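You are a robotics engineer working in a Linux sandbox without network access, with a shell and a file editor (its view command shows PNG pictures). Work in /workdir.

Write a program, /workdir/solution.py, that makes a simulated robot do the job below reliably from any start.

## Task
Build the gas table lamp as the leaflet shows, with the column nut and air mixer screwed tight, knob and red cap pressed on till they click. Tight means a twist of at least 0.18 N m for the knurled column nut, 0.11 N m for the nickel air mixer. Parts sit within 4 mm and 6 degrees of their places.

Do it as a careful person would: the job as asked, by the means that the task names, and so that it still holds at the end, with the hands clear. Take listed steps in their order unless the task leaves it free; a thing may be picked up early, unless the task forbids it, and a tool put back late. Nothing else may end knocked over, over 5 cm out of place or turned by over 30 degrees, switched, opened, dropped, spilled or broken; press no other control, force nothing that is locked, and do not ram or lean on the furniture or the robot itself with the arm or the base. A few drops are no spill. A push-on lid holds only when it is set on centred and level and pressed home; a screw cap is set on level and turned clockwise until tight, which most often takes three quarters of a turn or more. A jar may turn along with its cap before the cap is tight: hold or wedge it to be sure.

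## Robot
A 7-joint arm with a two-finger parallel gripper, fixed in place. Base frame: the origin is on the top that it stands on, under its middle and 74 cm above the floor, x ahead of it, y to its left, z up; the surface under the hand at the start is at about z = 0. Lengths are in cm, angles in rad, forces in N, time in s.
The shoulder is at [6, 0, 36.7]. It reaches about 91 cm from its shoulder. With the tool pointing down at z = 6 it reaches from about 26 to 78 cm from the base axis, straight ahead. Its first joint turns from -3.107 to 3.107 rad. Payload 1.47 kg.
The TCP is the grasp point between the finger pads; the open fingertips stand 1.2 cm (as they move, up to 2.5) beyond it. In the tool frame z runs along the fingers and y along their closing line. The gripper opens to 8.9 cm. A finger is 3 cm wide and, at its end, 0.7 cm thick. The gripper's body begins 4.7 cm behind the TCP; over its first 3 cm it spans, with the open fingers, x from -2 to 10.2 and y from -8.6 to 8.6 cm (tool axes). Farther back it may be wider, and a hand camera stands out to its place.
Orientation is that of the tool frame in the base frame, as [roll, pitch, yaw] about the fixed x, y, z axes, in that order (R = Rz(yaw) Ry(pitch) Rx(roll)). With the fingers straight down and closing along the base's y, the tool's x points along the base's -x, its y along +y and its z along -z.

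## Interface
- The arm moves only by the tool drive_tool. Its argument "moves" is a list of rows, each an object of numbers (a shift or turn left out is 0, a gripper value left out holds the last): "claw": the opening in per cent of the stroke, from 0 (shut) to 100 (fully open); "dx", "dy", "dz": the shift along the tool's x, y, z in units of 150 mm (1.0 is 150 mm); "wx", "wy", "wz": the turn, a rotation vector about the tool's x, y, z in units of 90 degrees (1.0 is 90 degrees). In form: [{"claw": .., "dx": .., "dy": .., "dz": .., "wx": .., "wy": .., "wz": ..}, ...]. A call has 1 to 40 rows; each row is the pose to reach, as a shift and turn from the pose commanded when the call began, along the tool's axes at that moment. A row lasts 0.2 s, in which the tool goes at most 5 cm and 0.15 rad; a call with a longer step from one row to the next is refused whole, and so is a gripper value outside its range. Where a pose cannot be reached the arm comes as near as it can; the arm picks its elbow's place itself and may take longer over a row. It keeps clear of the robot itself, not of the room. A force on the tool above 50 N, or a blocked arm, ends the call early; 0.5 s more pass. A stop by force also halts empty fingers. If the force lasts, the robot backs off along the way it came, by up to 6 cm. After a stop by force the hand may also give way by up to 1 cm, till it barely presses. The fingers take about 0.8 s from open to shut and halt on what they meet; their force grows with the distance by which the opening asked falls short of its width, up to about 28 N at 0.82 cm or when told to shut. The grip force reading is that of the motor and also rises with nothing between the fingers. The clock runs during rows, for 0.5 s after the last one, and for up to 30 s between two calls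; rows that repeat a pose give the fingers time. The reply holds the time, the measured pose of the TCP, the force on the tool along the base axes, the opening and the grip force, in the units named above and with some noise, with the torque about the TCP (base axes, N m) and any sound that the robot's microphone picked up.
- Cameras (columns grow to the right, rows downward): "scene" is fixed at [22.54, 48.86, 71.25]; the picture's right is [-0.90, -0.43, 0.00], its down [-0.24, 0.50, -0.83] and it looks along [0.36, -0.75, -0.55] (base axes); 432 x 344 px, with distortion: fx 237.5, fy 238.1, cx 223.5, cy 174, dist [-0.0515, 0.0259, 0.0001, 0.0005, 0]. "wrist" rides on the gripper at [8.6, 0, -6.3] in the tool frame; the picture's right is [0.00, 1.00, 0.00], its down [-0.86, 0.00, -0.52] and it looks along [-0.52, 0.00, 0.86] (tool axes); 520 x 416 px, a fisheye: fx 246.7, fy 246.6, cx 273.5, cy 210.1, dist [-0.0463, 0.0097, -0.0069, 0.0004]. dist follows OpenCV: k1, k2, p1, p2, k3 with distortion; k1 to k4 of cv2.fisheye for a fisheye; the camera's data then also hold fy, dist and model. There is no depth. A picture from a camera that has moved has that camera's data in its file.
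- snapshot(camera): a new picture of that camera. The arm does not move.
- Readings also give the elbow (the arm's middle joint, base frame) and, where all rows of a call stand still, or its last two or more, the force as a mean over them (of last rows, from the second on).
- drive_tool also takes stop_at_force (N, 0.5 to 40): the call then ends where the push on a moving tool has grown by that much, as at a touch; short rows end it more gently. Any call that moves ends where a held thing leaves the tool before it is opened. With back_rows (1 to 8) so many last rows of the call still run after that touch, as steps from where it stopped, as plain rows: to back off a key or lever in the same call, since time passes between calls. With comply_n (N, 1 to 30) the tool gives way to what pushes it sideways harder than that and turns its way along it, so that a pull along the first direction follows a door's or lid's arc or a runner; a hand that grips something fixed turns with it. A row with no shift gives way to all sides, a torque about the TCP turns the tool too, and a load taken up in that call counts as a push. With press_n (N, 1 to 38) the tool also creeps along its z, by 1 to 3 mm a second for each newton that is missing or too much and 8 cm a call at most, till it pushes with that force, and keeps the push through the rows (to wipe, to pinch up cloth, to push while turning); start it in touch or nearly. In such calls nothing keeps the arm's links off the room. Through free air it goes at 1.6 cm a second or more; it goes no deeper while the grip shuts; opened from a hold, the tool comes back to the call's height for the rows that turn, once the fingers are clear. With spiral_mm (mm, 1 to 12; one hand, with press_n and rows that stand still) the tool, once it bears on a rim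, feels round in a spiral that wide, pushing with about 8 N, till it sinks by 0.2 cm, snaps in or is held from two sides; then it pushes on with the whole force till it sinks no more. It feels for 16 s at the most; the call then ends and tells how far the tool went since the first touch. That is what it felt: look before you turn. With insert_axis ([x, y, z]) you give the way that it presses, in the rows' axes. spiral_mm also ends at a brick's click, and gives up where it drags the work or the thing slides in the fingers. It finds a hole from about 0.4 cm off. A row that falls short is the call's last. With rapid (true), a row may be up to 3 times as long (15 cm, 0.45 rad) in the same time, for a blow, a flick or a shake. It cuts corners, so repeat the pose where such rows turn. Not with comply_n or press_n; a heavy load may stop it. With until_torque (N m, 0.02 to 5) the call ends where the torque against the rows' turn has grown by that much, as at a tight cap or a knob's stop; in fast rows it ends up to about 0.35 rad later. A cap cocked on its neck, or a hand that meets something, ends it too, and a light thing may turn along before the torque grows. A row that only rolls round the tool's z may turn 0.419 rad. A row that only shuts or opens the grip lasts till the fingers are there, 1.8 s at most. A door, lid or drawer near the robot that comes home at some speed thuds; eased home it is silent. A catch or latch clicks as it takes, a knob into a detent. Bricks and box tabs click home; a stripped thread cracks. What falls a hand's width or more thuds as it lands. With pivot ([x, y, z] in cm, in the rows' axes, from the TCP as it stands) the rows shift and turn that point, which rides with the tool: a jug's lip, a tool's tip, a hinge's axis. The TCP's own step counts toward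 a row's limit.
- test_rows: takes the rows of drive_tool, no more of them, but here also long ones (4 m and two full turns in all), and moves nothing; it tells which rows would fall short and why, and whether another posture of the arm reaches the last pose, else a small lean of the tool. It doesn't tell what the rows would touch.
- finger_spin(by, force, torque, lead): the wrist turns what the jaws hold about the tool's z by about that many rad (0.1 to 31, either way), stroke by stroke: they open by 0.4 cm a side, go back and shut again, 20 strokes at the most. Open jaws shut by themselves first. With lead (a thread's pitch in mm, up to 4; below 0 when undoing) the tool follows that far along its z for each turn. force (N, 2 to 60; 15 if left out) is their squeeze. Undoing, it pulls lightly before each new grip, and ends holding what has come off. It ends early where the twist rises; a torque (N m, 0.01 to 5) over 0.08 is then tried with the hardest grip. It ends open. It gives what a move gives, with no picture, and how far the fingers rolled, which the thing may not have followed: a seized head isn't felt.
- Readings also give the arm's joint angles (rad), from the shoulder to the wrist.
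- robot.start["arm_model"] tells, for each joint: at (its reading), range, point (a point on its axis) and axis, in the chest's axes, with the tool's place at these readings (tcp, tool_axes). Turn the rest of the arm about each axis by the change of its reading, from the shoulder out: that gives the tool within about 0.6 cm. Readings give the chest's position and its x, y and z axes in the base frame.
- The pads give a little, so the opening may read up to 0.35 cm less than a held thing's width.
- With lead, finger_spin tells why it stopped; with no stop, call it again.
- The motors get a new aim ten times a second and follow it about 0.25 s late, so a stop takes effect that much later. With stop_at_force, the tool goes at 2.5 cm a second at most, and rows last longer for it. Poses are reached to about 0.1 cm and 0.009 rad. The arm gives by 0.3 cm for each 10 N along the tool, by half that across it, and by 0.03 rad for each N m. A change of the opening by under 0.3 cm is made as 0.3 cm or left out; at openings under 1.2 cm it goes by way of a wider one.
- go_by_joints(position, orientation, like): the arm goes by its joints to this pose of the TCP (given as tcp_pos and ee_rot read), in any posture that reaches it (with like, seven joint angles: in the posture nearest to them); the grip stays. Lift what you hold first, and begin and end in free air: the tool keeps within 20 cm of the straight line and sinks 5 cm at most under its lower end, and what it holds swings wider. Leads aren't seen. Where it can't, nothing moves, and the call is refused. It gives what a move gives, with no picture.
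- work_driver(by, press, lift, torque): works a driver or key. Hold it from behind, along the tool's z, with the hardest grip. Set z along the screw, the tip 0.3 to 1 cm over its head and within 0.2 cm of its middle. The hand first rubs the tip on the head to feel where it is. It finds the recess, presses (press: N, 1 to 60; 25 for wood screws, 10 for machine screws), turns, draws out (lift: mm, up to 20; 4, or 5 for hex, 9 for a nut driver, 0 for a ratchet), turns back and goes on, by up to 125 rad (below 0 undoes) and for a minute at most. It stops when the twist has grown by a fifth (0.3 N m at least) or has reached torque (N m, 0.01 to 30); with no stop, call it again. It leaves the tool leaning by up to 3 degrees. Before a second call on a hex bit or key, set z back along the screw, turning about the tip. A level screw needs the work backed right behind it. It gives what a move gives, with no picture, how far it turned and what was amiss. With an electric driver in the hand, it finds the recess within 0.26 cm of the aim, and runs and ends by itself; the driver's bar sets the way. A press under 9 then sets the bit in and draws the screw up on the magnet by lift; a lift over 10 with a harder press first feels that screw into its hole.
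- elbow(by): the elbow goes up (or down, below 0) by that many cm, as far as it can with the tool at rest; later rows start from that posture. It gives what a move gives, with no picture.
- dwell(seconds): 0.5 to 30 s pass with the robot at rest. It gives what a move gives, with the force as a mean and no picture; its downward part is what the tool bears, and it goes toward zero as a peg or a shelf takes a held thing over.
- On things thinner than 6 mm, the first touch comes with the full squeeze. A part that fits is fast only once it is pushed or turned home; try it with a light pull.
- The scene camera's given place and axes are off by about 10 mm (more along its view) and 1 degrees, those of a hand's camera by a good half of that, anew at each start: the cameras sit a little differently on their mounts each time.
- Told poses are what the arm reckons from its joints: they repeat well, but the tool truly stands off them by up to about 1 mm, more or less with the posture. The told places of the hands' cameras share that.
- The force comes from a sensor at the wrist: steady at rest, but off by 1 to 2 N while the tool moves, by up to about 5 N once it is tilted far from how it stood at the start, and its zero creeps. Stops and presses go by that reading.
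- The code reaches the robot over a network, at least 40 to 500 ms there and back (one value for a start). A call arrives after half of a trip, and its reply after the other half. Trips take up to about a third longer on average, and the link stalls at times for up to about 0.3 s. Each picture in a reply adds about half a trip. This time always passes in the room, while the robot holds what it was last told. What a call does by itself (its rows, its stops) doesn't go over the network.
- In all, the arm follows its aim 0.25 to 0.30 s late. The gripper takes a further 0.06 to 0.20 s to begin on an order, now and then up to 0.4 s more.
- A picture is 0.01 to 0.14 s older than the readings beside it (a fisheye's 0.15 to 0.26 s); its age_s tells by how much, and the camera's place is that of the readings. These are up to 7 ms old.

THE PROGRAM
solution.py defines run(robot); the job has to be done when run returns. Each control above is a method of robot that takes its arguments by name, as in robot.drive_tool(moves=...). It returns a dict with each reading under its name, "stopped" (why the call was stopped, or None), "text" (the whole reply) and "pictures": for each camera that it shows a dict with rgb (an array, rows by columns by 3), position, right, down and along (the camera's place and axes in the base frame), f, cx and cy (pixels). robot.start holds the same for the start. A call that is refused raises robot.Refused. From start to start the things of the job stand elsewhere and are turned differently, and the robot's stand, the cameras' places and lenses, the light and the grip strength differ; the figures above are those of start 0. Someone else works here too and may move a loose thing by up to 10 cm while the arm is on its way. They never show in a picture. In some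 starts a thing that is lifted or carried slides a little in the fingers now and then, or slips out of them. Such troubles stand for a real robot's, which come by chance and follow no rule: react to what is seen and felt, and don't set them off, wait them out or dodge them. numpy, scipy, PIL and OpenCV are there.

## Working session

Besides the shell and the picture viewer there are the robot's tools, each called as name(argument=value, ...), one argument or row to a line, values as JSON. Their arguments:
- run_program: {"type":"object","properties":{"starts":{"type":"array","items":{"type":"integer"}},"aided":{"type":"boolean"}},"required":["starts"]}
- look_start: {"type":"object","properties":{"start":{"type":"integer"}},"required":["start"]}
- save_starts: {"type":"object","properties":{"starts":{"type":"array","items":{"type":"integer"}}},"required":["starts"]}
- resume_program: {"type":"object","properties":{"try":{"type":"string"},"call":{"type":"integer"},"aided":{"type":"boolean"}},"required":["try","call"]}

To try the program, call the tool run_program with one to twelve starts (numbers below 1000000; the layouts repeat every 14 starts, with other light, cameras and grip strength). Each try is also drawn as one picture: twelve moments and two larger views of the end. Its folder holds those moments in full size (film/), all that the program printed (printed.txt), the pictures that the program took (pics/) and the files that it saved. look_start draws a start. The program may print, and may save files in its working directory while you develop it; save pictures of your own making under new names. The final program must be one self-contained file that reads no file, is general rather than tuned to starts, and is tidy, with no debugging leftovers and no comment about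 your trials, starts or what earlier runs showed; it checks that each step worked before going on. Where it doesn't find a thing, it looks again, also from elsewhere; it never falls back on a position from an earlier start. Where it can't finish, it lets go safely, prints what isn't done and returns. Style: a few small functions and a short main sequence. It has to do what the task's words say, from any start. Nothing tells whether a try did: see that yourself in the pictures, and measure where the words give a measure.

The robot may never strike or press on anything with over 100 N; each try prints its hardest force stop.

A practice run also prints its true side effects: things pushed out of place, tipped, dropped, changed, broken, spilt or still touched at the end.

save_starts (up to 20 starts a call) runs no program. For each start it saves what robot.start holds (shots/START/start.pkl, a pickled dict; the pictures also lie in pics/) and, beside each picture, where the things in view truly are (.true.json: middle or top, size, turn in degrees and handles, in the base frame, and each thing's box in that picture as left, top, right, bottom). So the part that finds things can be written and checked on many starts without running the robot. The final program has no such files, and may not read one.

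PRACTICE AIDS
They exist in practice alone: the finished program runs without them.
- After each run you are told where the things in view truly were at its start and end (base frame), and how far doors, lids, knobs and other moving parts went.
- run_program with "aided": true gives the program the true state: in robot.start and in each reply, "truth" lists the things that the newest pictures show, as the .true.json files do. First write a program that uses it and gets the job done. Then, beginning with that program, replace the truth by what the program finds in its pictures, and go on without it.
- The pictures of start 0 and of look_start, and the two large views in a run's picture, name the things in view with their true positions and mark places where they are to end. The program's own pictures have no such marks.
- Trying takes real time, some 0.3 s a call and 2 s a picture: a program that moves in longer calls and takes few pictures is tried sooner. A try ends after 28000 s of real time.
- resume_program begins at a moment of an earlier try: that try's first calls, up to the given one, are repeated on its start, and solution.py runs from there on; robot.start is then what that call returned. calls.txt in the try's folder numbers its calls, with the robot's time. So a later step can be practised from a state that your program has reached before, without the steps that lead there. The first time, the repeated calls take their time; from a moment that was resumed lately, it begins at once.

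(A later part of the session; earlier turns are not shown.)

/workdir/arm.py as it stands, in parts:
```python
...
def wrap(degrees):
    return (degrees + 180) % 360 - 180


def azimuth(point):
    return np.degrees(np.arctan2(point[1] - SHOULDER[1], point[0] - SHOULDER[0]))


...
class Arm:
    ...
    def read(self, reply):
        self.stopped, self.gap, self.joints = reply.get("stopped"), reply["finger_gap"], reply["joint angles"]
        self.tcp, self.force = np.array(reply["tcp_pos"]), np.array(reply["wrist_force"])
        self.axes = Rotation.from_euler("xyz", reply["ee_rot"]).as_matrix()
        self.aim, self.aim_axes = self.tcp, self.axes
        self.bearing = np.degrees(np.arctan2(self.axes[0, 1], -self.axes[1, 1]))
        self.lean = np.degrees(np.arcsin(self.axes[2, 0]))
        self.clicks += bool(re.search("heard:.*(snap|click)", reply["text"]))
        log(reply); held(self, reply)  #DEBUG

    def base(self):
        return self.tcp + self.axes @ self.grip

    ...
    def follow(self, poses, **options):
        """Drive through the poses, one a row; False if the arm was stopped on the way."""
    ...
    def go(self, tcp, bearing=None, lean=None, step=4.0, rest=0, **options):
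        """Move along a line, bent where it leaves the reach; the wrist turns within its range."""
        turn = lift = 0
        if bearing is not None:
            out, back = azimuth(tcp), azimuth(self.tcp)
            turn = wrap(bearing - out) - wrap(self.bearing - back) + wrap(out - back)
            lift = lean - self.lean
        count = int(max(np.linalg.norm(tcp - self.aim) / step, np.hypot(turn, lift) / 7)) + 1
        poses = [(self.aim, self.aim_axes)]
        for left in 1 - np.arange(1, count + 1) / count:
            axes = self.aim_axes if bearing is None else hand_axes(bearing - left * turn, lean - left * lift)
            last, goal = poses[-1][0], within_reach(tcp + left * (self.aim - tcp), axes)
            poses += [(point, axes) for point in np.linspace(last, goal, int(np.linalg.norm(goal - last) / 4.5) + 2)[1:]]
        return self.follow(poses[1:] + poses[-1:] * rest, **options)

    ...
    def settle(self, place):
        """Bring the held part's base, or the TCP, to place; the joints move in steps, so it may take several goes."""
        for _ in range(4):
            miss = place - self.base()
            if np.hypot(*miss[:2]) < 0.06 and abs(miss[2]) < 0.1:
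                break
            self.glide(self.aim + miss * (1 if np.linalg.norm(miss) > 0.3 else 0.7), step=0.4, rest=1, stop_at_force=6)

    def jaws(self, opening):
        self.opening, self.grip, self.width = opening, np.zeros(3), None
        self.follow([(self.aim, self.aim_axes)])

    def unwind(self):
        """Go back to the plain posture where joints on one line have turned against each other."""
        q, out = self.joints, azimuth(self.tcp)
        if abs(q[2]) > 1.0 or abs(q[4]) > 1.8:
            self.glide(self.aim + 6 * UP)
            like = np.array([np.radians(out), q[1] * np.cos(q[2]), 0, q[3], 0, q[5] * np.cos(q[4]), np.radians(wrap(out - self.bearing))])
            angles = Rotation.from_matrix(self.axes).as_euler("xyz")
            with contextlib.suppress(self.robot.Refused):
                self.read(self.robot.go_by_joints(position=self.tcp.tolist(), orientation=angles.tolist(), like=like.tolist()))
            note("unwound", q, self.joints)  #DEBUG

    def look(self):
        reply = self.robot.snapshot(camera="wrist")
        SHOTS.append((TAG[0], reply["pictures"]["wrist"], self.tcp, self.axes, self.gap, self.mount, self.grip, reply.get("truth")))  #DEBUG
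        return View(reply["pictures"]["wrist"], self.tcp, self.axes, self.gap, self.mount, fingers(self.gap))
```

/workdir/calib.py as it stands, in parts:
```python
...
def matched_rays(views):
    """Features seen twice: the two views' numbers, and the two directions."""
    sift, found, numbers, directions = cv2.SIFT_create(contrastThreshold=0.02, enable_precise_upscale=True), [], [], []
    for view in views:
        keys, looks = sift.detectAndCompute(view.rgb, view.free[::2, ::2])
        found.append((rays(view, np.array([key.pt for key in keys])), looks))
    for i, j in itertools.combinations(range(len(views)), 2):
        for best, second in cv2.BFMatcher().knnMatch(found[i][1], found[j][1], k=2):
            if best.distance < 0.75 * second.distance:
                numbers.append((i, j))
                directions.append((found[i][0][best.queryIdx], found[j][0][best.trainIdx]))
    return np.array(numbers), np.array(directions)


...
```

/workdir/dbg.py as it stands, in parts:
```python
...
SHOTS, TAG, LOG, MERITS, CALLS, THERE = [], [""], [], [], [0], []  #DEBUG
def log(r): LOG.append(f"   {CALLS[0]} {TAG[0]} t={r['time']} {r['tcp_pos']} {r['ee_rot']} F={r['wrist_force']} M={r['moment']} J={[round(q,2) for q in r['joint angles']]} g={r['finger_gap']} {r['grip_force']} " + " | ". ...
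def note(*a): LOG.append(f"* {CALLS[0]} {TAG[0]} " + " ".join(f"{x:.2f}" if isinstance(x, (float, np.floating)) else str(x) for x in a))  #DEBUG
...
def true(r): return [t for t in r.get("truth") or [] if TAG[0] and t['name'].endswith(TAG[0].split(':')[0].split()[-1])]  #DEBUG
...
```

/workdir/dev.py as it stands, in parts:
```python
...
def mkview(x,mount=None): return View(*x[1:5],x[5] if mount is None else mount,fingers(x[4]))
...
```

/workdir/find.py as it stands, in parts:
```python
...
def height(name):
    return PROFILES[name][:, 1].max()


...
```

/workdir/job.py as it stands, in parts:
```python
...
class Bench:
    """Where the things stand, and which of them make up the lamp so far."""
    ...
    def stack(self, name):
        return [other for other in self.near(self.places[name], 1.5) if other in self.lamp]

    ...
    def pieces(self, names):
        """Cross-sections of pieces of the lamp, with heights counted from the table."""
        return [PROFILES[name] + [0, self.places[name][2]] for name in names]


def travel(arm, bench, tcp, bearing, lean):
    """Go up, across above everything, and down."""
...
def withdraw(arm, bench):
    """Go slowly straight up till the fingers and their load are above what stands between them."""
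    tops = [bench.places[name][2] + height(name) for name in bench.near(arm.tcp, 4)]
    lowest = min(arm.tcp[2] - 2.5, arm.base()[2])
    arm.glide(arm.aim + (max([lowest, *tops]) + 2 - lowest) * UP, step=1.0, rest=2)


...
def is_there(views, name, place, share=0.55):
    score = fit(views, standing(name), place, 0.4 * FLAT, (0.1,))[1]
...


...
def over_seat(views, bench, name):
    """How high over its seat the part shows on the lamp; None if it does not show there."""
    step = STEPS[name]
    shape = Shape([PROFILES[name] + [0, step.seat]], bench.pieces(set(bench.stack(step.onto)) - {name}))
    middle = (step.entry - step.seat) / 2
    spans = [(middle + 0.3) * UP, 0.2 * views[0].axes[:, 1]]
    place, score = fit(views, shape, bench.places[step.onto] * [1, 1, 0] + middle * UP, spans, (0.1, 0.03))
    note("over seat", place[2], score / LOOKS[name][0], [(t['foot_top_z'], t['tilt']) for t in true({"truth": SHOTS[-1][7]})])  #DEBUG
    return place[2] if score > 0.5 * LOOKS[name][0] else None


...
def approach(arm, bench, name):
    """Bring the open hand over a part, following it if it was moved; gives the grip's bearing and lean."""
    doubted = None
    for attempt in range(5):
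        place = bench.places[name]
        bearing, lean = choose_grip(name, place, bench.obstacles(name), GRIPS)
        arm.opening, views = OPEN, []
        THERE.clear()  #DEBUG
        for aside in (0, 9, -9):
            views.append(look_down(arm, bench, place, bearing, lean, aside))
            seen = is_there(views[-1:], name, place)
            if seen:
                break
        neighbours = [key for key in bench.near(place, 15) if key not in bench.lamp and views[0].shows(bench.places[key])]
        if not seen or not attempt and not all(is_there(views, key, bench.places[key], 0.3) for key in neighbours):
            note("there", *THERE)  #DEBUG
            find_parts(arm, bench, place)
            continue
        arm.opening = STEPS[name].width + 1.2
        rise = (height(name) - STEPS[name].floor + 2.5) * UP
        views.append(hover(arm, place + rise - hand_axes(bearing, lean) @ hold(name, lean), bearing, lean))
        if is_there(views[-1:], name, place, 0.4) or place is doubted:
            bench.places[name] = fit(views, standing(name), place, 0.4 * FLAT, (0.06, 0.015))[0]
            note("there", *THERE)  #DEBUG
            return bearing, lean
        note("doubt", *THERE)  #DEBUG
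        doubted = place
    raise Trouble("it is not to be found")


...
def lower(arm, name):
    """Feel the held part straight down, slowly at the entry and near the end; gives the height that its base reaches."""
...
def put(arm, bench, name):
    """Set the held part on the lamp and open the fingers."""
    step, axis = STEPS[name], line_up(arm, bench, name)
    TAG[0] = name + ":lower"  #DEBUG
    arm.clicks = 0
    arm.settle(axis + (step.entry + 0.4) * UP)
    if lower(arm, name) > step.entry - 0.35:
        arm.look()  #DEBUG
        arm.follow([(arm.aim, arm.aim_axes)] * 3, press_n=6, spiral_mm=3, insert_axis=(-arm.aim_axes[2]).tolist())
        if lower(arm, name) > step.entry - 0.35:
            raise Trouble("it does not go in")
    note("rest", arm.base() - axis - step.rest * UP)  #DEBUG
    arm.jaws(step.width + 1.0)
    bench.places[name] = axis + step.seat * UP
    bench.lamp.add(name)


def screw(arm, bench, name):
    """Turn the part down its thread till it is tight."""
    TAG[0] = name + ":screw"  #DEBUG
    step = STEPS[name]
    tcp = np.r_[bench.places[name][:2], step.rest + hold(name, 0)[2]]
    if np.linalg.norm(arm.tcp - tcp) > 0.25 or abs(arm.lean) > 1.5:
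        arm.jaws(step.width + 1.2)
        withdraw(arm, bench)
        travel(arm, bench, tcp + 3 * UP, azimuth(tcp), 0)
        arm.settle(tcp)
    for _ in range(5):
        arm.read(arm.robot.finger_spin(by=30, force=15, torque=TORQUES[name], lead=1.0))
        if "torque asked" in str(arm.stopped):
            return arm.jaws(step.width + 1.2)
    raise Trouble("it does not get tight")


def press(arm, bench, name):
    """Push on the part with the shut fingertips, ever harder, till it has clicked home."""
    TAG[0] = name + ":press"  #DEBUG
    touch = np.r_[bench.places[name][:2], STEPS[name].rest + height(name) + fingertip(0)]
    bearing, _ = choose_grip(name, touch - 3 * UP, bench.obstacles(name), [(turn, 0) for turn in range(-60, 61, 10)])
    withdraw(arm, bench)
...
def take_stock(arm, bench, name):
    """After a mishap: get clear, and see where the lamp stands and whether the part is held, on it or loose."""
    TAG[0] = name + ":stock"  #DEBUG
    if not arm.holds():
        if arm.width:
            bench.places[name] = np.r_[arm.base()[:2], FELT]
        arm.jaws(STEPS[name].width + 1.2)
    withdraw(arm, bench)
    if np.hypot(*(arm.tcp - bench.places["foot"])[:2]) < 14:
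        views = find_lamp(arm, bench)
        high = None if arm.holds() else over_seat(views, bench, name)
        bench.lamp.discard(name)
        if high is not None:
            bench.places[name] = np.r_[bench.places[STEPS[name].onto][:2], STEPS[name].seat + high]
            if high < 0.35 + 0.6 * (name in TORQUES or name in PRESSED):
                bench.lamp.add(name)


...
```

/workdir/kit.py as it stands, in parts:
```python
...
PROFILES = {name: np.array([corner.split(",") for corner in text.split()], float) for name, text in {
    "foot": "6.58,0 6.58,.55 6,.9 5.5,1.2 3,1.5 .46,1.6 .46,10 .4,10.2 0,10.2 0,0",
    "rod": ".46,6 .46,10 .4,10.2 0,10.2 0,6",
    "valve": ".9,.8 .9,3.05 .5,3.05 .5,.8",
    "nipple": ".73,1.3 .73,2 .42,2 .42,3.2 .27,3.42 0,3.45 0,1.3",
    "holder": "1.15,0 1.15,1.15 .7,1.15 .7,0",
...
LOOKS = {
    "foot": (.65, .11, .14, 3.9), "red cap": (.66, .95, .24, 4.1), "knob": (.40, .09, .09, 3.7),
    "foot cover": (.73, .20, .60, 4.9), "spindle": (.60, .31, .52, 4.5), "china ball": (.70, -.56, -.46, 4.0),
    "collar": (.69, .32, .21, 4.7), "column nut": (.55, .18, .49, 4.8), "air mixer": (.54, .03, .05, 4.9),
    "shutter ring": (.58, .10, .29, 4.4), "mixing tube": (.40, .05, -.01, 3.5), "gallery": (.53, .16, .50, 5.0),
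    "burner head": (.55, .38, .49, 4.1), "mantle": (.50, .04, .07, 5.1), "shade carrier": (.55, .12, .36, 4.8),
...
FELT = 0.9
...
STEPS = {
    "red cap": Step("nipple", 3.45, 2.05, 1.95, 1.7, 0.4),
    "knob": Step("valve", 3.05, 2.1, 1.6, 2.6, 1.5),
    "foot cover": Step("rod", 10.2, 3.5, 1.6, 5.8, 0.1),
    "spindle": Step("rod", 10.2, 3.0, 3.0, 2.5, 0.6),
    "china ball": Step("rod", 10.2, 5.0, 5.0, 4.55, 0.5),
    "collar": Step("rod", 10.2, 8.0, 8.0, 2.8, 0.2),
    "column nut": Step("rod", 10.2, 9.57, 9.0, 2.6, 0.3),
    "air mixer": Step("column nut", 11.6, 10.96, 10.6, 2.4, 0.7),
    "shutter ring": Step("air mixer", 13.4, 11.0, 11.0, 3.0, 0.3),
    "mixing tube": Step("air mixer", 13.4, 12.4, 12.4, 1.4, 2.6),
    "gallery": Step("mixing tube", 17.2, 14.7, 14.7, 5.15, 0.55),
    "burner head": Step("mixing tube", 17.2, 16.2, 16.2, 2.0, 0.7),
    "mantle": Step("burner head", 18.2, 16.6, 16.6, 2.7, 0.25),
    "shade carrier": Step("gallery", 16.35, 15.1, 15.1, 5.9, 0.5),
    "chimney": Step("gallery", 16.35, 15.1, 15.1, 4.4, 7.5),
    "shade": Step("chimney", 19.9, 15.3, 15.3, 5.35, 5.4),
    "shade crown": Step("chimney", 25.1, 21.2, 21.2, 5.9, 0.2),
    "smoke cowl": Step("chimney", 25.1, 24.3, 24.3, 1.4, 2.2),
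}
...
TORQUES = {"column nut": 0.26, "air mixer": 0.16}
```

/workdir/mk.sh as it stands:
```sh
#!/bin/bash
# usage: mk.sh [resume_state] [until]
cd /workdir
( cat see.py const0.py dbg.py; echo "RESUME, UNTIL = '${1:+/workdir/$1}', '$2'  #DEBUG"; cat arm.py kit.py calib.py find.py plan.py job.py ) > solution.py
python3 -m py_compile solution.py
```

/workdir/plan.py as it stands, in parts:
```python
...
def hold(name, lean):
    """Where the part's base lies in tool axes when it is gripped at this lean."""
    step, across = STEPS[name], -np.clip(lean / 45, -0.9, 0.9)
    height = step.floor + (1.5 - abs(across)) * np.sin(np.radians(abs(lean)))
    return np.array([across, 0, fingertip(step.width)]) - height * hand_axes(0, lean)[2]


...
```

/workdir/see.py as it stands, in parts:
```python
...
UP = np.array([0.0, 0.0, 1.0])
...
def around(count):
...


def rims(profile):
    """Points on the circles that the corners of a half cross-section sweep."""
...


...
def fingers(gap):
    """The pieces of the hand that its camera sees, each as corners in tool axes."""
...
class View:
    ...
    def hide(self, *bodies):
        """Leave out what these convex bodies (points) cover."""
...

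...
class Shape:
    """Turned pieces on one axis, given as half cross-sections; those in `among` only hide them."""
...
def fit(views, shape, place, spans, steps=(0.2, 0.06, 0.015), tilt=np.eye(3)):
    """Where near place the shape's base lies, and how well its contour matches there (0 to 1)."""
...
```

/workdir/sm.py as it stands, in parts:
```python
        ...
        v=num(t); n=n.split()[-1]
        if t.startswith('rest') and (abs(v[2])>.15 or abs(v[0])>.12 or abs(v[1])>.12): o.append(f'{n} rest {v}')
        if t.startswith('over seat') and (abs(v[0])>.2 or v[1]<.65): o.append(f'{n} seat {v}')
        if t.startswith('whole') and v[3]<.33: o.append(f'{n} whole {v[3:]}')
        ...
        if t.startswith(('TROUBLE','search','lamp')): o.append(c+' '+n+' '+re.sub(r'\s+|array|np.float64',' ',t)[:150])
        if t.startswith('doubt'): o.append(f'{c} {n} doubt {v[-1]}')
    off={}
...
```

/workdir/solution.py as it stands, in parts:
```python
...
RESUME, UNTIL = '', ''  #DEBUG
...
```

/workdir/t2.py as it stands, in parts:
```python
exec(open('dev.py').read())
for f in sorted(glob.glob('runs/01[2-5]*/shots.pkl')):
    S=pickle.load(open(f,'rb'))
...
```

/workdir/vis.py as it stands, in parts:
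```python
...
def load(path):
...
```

```bash
cd /workdir && cat > t3.py <<'E'
exec(open('dev.py').read())
res={}
for d in sorted(glob.glob('runs/018*')):
    S=pickle.load(open(d+'/shots.pkl','rb'))
    for name in STEPS:
        xs=[x for x in S if x[0]==name+':put']
        if len(xs)<2: continue
        out=[]
        for x in xs[-2:]:
            v=mkview(x); base=v.tcp+v.axes@x[6]
            p,s=fit([v],Shape([PROFILES[name]]),base-0.3*UP,[0.5*UP,0.1*v.axes[:,1]],(0.05,0.015))
            t=[t for t in x[7] or [] if t['name'].endswith(name.split()[-1])]
            tz=(t[0]['centre'][2]-height(name)/2-base[2]) if t else np.nan
            out.append((p[2]-base[2],s,tz))
        res.setdefault(name,[]).append('%.2f %.2f(%.2f)|%.2f'%(out[0][0],out[1][0],min(out[0][1],out[1][1]),out[1][2]))
for n,r in res.items(): print(n[-7:].ljust(8),'  '.join(r).replace('0.','.'))
E
python3 t3.py
```

```text
red cap  -.07 .15(.22)|nan  -.07 .07(.23)|.02  -.05 -.05(.29)|nan  .05 -.00(.14)|nan  .20 -.07(.17)|nan  -.03 -.05(.20)|nan
knob     -.00 .00(.31)|nan  .10 .10(.32)|.08  .13 .13(.32)|nan  .20 .15(.23)|nan  .05 .12(.18)|nan  .17 .12(.32)|nan
t cover  .05 .05(.49)|.05  .15 .12(.50)|.09  .07 .05(.45)|.03  .05 .08(.43)|.06  .07 .07(.47)|-.00  .17 .13(.43)|.00
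spindle  -.05 -.03(.41)|.07  -.00 -.00(.48)|.09  .02 .02(.43)|.05  .00 .02(.44)|.04  -.03 -.03(.37)|.04  -.03 -.02(.43)|.07
na ball  -.00 -.00(.51)|.07  -.02 -.03(.59)|.07  .02 .02(.65)|.06  .05 .07(.52)|.08  .02 .02(.51)|.12  .05 .05(.52)|.03
collar   .03 .03(.38)|.09  .07 .12(.46)|.04  .05 .05(.44)|.07  .05 .07(.45)|.09  .07 .08(.45)|.09  .10 .08(.42)|.03
umn nut  .05 .07(.45)|-.00  .07 .08(.49)|-.01  .13 .13(.49)|.10  .08 .08(.41)|.06  .08 .08(.41)|.01  .07 .08(.49)|.03
r mixer  .10 .12(.45)|nan  .05 .07(.56)|.07  .05 .08(.52)|nan  -.00 -.00(.51)|nan  .03 .02(.50)|nan  -.00 .02(.49)|nan
er ring  -.10 -.08(.43)|.04  .02 -.13(.44)|-.01  -.08 -.07(.46)|-.00  -.32 -.32(.41)|-.22  -.22 -.20(.41)|-.30  .05 .08(.38)|.06
ng tube  .25 -.75(.23)|.08  .07 .10(.33)|.07  .13 .18(.29)|.03  .20 -.72(.24)|-.00  -.10 -.10(.22)|.03  -.15 -.08(.29)|.07
gallery  .02 .02(.43)|.07  .02 .02(.47)|.11  .08 .08(.46)|.03  -.00 -.43(.42)|-.29  .03 .03(.43)|.10  -.13 -.12(.41)|.09
er head  -.05 -.03(.38)|.06  -.03 -.02(.51)|.02  -.05 -.03(.42)|.02  .03 .03(.43)|.10  -.03 -.05(.42)|-.04  .00 .02(.38)|.06
mantle   .02 -.00(.34)|.07  -.15 -.18(.42)|.02  -.13 -.13(.43)|.10  -.00 -.05(.43)|.07  -.25 -.42(.32)|.08  -.17 -.22(.37)|.05
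carrier  -.02 .00(.50)|.01  .03 .02(.52)|.06  .05 .05(.49)|.03  .03 .03(.52)|.05  .03 .02(.46)|.05
chimney  -.05 -.03(.32)|.10  .00 .00(.37)|.01  .03 .02(.30)|.09  .05 .07(.36)|.05  .02 .02(.34)|.04  .02 .03(.32)|.09
shade    .02 .05(.39)|.07  .02 .03(.46)|.10  .02 .03(.40)|-.01  .05 .05(.43)|.01  .00 -.02(.39)|.01  .00 .00(.36)|.02
e crown  -.02 -.02(.39)|-.03  -.02 -.00(.47)|.02  -.02 .00(.44)|-.00  .02 .03(.41)|.07  .02 .02(.41)|-.01  .02 .02(.42)|.09
ke cowl  .05 .02(.57)|.07  .02 .02(.61)|.09  -.02 -.03(.60)|.04  -.07 -.05(.58)|.09  .00 .00(.56)|.11  -.00 .02(.55)|.02
```

```bash
cd /workdir && python3 - <<'E'
import re,glob
o={}
for d in sorted(glob.glob('runs/01[3-8]*')):
    try: L=open(d+'/log.txt').read().split('\n')
    except: continue
    for l in L:
        m=re.match(r'\* \d+ ([a-z ]*):check over seat (\S+) (\S+)',l)
        if m: o.setdefault(m[1],[]).append((float(m[2]),float(m[3])))
for k,v in o.items(): print(k.ljust(14),len(v),'h',min(a for a,b in v),max(a for a,b in v),'s',sorted(b for a,b in v)[:4],max(b for a,b in v))
E
cat > t4.py <<'E'
exec(open('dev.py').read())
S=pickle.load(open('runs/018_start3/shots.pkl','rb'))
xs=[x for x in S if x[0] in('shade carrier:stock','shade carrier:gripped')]
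S=pickle.load(open('runs/018_start7/shots.pkl','rb'))
xs+=[x for x in S if x[0] in('shade carrier:check','shade carrier:gripped')]
ims=[x[1]['rgb'][...,::-1] for x in xs]
cv2.imwrite('v/a.png',np.vstack([np.hstack(ims[:3]),np.hstack(ims[3:6])]))
E
python3 t4.py
```

```text
red cap        10 h -0.16 0.02 s [0.7, 0.74, 0.75, 0.76] 0.89
knob           10 h -0.3 -0.06 s [0.55, 0.66, 0.67, 0.85] 1.06
foot cover     9 h -0.13 0.07 s [0.86, 0.88, 0.92, 0.92] 0.98
spindle        9 h -0.17 -0.07 s [0.73, 0.76, 0.77, 0.8] 0.91
china ball     9 h -0.2 -0.03 s [0.84, 0.85, 0.88, 0.9] 1.06
collar         9 h -0.17 0.0 s [0.8, 0.84, 0.86, 0.87] 0.95
column nut     9 h -0.13 0.07 s [0.8, 0.89, 0.9, 0.91] 1.03
air mixer      9 h -0.13 -0.07 s [0.77, 0.78, 0.79, 0.8] 0.92
shutter ring   9 h -0.33 -0.0 s [0.7, 0.75, 0.76, 0.77] 0.91
mixing tube    9 h -0.1 0.1 s [1.0, 1.02, 1.07, 1.08] 1.3
gallery        9 h -0.17 -0.04 s [0.87, 0.88, 0.91, 0.92] 1.01
burner head    9 h -0.17 -0.03 s [0.61, 0.66, 0.71, 0.71] 0.85
mantle         9 h -0.1 0.2 s [0.71, 0.77, 0.81, 0.86] 1.02
shade carrier  10 h -0.13 0.49 s [0.57, 0.61, 0.78, 0.87] 1.0
chimney        9 h -0.2 0.01 s [0.84, 0.91, 0.91, 0.91] 1.15
shade          9 h -0.4 0.2 s [0.59, 0.64, 0.66, 0.66] 0.81
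shade crown    9 h -0.27 -0.07 s [0.61, 0.72, 0.77, 0.77] 0.92
smoke cowl     9 h -0.37 -0.03 s [0.6, 0.69, 0.72, 0.74] 0.82
```

View /workdir/v/a.png

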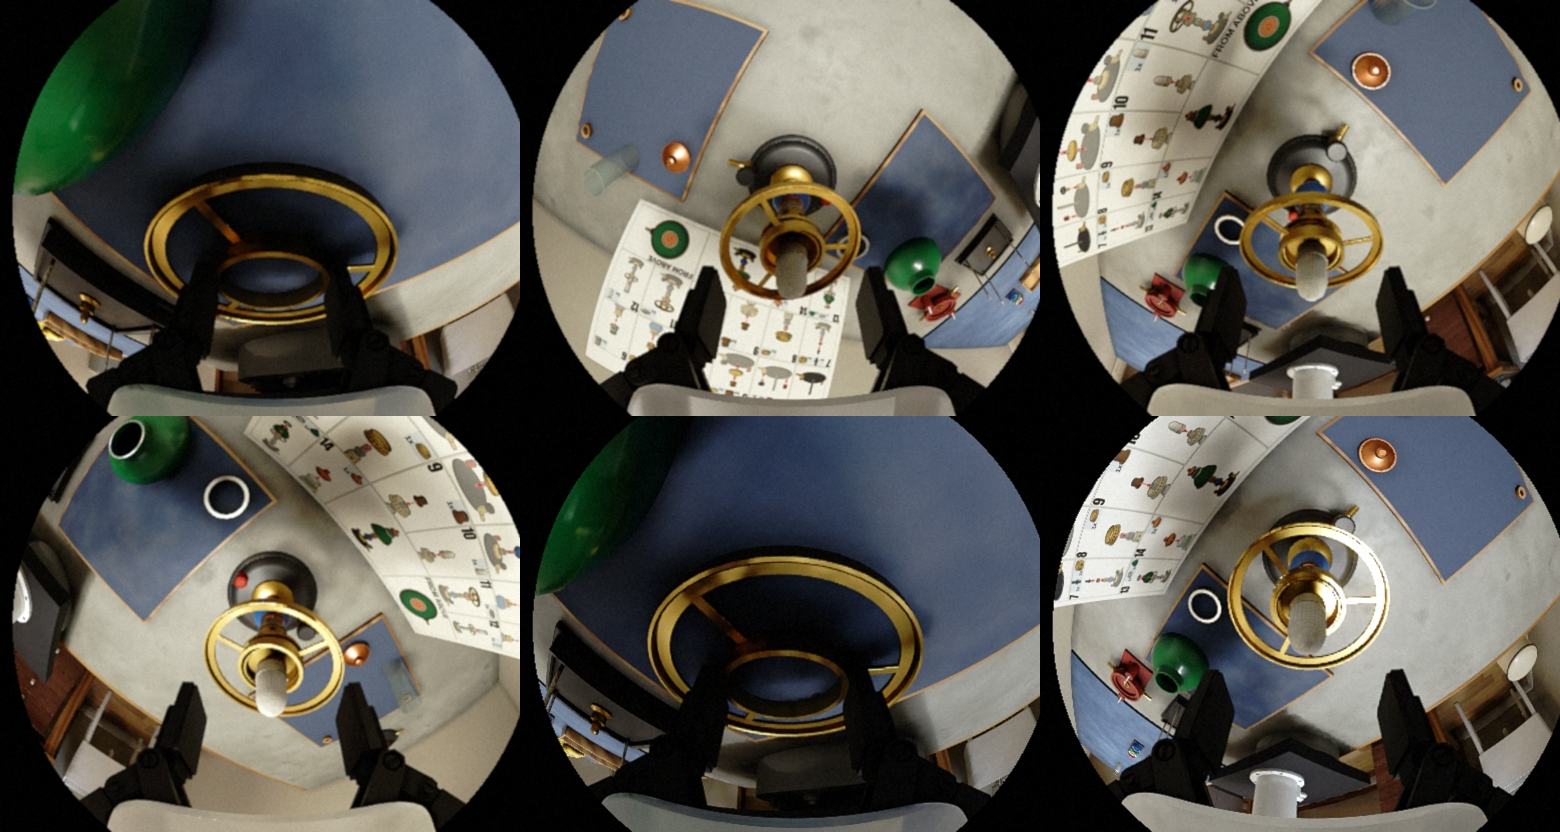

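```bash
cd /workdir && cat > t5.py <<'E'
exec(open('dev.py').read()); UNTIL=''
exec(open('job.py').read())
def cocked(views,bench,name):
    step=STEPS[name]
    shape = Shape([PROFILES[name] + [0, step.seat]], bench.pieces(set(bench.stack(step.onto)) - {name}))
    middle = (step.entry - step.seat) / 2
    spans = [(middle + 0.3) * UP, 0.2 * views[0].axes[:, 1]]
    place, score = fit(views, shape, bench.places[step.onto] * [1, 1, 0] + middle * UP, spans, (0.1, 0.03))
    best=0
    for a in around(8):
        T=Rotation.from_rotvec(0.17*np.array([np.cos(a),np.sin(a),0])).as_matrix()
        p,s=fit(views,shape,place+step.seat*(UP-T@UP)+0.3*UP,[0.7*UP,0.2*views[0].axes[:,1]],(0.1,0.03),T)
        best=max(best,s)
    return best/score
res={}
for d in sorted(glob.glob('runs/018*')):
    S=pickle.load(open(d+'/shots.pkl','rb'))
    names=list(STEPS)
    for i,name in enumerate(names):
        f=glob.glob(d+'/state_%s_[0-9]*.pkl'%names[min(i+1,17)].replace(' ','_'))[0]
        b=Bench(); b.__dict__.update(pickle.load(open(f,'rb'))[3])
        xs=[x for x in S if x[0]==name+':check']
        r='%.2f'%cocked([mkview(xs[0])],b,name)
        if len(xs)>3: r+='/%.2f'%cocked([mkview(x) for x in xs[-3:]],b,name)
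        res.setdefault(name,[]).append(r)
for n,r in res.items(): print(n[-7:].ljust(8),' '.join(r))
E
time python3 t5.py
```

```text
red cap  0.97 0.92 1.00 0.93 0.97 1.02
knob     0.92 0.99 1.10 0.96 1.04 1.07
t cover  0.88 0.89 0.90 0.97 0.93 0.89
spindle  0.80 0.95 0.84 1.00 0.94 0.82
na ball  0.92 0.89 0.87 0.91 0.98 0.92
collar   0.93 0.91 0.95 0.96 0.91 0.92
umn nut  0.80 0.73 0.78 0.74 0.82 0.74
r mixer  0.94 0.82 0.85 0.86 0.85 0.82
er ring  1.14 0.93 1.00 1.13 1.14 1.09
ng tube  0.66 0.67 0.65 0.74 0.72 0.67
gallery  0.82 0.80 0.80 0.93 0.82 0.88
er head  0.86 0.86 0.84 0.88 0.90 0.85
mantle   0.96 0.99 1.01 1.10 1.00 1.09
carrier  0.78 0.78 0.74 0.71 1.40/1.47 0.69
chimney  0.40 0.43 0.38 0.55 0.42 0.54
shade    0.89 0.89 0.89 0.89 0.83 0.95
e crown  0.91 0.83 0.83 0.81 0.79 0.77
ke cowl  1.02 0.89 1.04 0.94 0.91 0.88
real	0m28.343s
user	0m26.346s
sys	0m2.104s
```

```bash
cd /workdir && mkdir -p old/018 && cp see.py arm.py kit.py calib.py find.py plan.py job.py old/018/ && python3 - <<'E'
import re
def sub(f,a,b):
    s=open(f).read(); assert s.count(a)==1,(f,a,s.count(a)); open(f,'w').write(s.replace(a,b))
sub('arm.py','''        self.lean = np.degrees(np.arcsin(self.axes[2, 0]))
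''','''        self.lean = np.degrees(np.arcsin(self.axes[2, 0]))
        roll = np.degrees(self.joints[6] + self.joints[4] * np.cos(self.joints[5]))
        self.turn = wrap(self.bearing - azimuth(self.tcp) + roll) - roll
''')
sub('arm.py','''            out, back = azimuth(tcp), azimuth(self.tcp)
            turn = wrap(bearing - out) - wrap(self.bearing - back) + wrap(out - back)
''','''            turn = wrap(bearing - azimuth(tcp)) - self.turn + wrap(azimuth(tcp) - azimuth(self.tcp))
''')
sub('arm.py','''        q, out = self.joints, azimuth(self.tcp)
''','''        q = self.joints
''')
sub('arm.py','''            like = np.array([np.radians(out), q[1] * np.cos(q[2]), 0, q[3], 0, q[5] * np.cos(q[4]), np.radians(wrap(out - self.bearing))])
''','''            like = np.array([np.radians(azimuth(self.tcp)), q[1] * np.cos(q[2]), 0, q[3], 0, q[5] * np.cos(q[4]),
                             -np.radians(wrap(self.turn))])
''')
sub('plan.py','-np.clip(lean / 45, -0.9, 0.9)','-np.clip(lean / 16, -0.9, 0.9)')
sub('kit.py','1.6, 5.8, 0.1)','1.6, 5.8, 0.03)')
sub('kit.py','8.0, 2.8, 0.2)','8.0, 2.8, 0.1)')
sub('kit.py','11.0, 3.0, 0.3)','11.0, 3.0, 0.25)')
sub('kit.py','14.7, 5.15, 0.55)','14.7, 5.15, 0.5)')
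sub('kit.py','16.6, 2.7, 0.25)','16.6, 2.7, 0.2)')
sub('kit.py','15.1, 5.9, 0.5)','15.1, 5.9, 0.33)')
sub('kit.py','21.2, 5.9, 0.2)','21.2, 5.9, 0.1)')
sub('kit.py','24.3, 1.4, 2.2)','24.3, 1.4, 2.1)')
sub('job.py','''    """How high over its seat the part shows on the lamp; None if it does not show there."""''',
'''    """How high over its seat the part shows on the lamp, a cocked one counting as high; None if it does not show there."""''')
sub('job.py','''    note("over seat", place[2], score / LOOKS[name][0], [(t['foot_top_z'], t['tilt']) for t in true({"truth": SHOTS[-1][7]})])  #DEBUG
    return place[2] if score > 0.5 * LOOKS[name][0] else None
''','''    tilts = Rotation.from_rotvec(rims([(0.17, 0)])).as_matrix()
    cocked = max(fit(views, shape, place + (step.seat + 0.3) * UP - step.seat * tilt @ UP, [0.7 * UP, spans[1]], (0.1, 0.03), tilt)[1]
                 for tilt in tilts)
    note("over seat", place[2], score / LOOKS[name][0], cocked / score, [(t['foot_top_z'], t['tilt']) for t in true({"truth": SHOTS[-1][7]})])  #DEBUG
    if cocked > max(1.27 * score, 0.7 * LOOKS[name][0]):
        return max(place[2], 0.4)
    return place[2] if score > 0.5 * LOOKS[name][0] else None


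def follow_slide(arm, name, view):
    """Note how far the held part has slid down in the fingers."""
    place, score = fit([view], Shape([PROFILES[name]]), arm.base() - 0.3 * UP, [0.5 * UP, 0.1 * arm.axes[:, 1]], (0.05, 0.015))
    slide = arm.base()[2] - place[2]
    if score > 0.3 and slide > 0.15:
        note("slide", slide, score)  #DEBUG
        arm.grip = arm.grip - slide * UP @ arm.axes
''')
sub('job.py','''            seen = is_there(views[-1:], name, place)
''','''            seen = place[2] > FELT or is_there(views[-1:], name, place)
''')
sub('job.py','''    for view in views:
        view.hide(view.tcp''','''    follow_slide(arm, name, views[-1])
    for view in views:
        view.hide(view.tcp''')
sub('job.py','''    arm.settle(axis + (step.entry + 0.4) * UP)
    if lower(arm, name) > step.entry - 0.35:
        arm.look()  #DEBUG
        arm.follow(''','''    arm.settle(axis + (step.entry + 0.55) * UP)
    if lower(arm, name) > step.entry - 0.35:
        follow_slide(arm, name, arm.look())
    if arm.base()[2] > step.entry - 0.35:
        arm.follow(''')
sub('job.py','''    """Turn the part down its thread till it is tight."""''','''    """Turn the part down its thread till it is tight; before each bout the hand is set true to the axis."""''')
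sub('job.py','''    if np.linalg.norm(arm.tcp - tcp) > 0.25 or abs(arm.lean) > 1.5:
        arm.jaws(step.width + 1.2)
        withdraw(arm, bench)
        travel(arm, bench, tcp + 3 * UP, azimuth(tcp), 0)
        arm.settle(tcp)
    for _ in range(5):
        arm.read(arm.robot.finger_spin(by=30, force=15, torque=TORQUES[name], lead=1.0))
        if "torque asked" in str(arm.stopped):
            return arm.jaws(step.width + 1.2)
''','''    for _ in range(5):
        if np.linalg.norm(arm.tcp - tcp) > 0.25 or abs(arm.lean) > 1.5 or abs(arm.turn) > 60:
            withdraw(arm, bench)
            travel(arm, bench, tcp + 3 * UP, azimuth(tcp), 0)
            arm.settle(tcp)
        arm.read(arm.robot.finger_spin(by=30, force=15, torque=TORQUES[name], lead=1.0))
        tight = "torque asked" in str(arm.stopped)
        arm.jaws(step.width + 1.2)
        if tight:
            return
        tcp[2] = max(arm.tcp[2], step.seat + 0.25 + hold(name, 0)[2])
''')
s=open('sm.py').read()
s=s.replace("if t.startswith('doubt')","if t.startswith('slide'): o.append(f'{c} {n} slide {v}')\n        if t.startswith('doubt')").replace("or v[1]<.65)","or v[1]<.62 or v[2]>1.17)").replace("abs(v[0])>.2 or","v[0]>.2 or v[0]<-.45 or").replace("abs(v[0])>.12 or abs(v[1])>.12","abs(v[0])>.18 or abs(v[1])>.18")
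open('sm.py','w').write(s)
E
./mk.sh; grep -h "cowl:pick gap\|carrier:pick gap\|cover:pick gap" -B1 runs/018_start{7,12}/log.txt | cut -c1-150
```

```text
   114 foot cover:pick t=213.8 [20.52, -21.56, 3.12] [3.14, 0.002, -0.979] F=[-0.7, 0.3, 0.0] M=[-0.06, -0.05, 0.0] J=[-0.99, 0.34, 0.14, 2.9, 0.49, -
* 114 foot cover:pick gap 5.69 grip [-0.   -0.01  2.22]
--
   380 shade carrier:pick t=882.6 [23.16, -7.34, 3.75] [-3.141, 0.213, -0.583] F=[0.3, -0.8, 1.5] M=[0.19, -0.05, -0.02] J=[-0.44, 0.21, 0.06, 3.0, 0.
* 380 shade carrier:pick gap 5.88 grip [0.44 0.06 2.82]
--
   472 smoke cowl:pick t=1041.3 [38.87, -53.96, 5.6] [-3.14, 0.002, -1.023] F=[0.5, -0.5, 0.8] M=[0.09, 0.08, -0.01] J=[-0.79, 0.96, -0.3, 1.45, 0.36,
* 472 smoke cowl:pick gap 1.40 grip [-0.03  0.    4.7 ]
--
   106 foot cover:pick t=199.5 [20.73, -23.7, 3.13] [-3.142, 0.0, -1.016] F=[0.2, 0.1, 0.6] M=[0.01, -0.02, -0.01] J=[-0.95, 0.36, 0.09, 2.83, 0.64, -
* 106 foot cover:pick gap 5.72 grip [0.03 0.01 2.23]
--
   373 shade carrier:pick t=879.0 [23.43, -9.58, 3.7] [3.14, 0.138, -0.504] F=[-0.5, -1.2, 1.5] M=[0.2, -0.13, -0.04] J=[-0.45, 0.23, 0.0, 3.02, 0.17,
* 373 shade carrier:pick gap 5.87 grip [ 0.25 -0.03  2.79]
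--
   465 smoke cowl:pick t=1037.8 [38.9, -53.91, 5.6] [-3.14, 0.002, -1.021] F=[-0.3, -0.2, 0.6] M=[0.07, -0.04, 0.0] J=[-0.76, 0.97, -0.34, 1.45, 0.39,
* 465 smoke cowl:pick gap 1.41 grip [0.02 0.02 4.7 ]
```

```bash
cd /workdir && python3 - <<'E'
def sub(f,a,b):
    s=open(f).read(); assert s.count(a)==1,(f,a,s.count(a)); open(f,'w').write(s.replace(a,b))
sub('job.py','''        bench.lamp.discard(name)
''','''        bench.lamp.discard(name)
        bench.places[name] = np.minimum(bench.places[name], [np.inf, np.inf, FELT])
''')
E
./mk.sh
```

```text
(no output)
```

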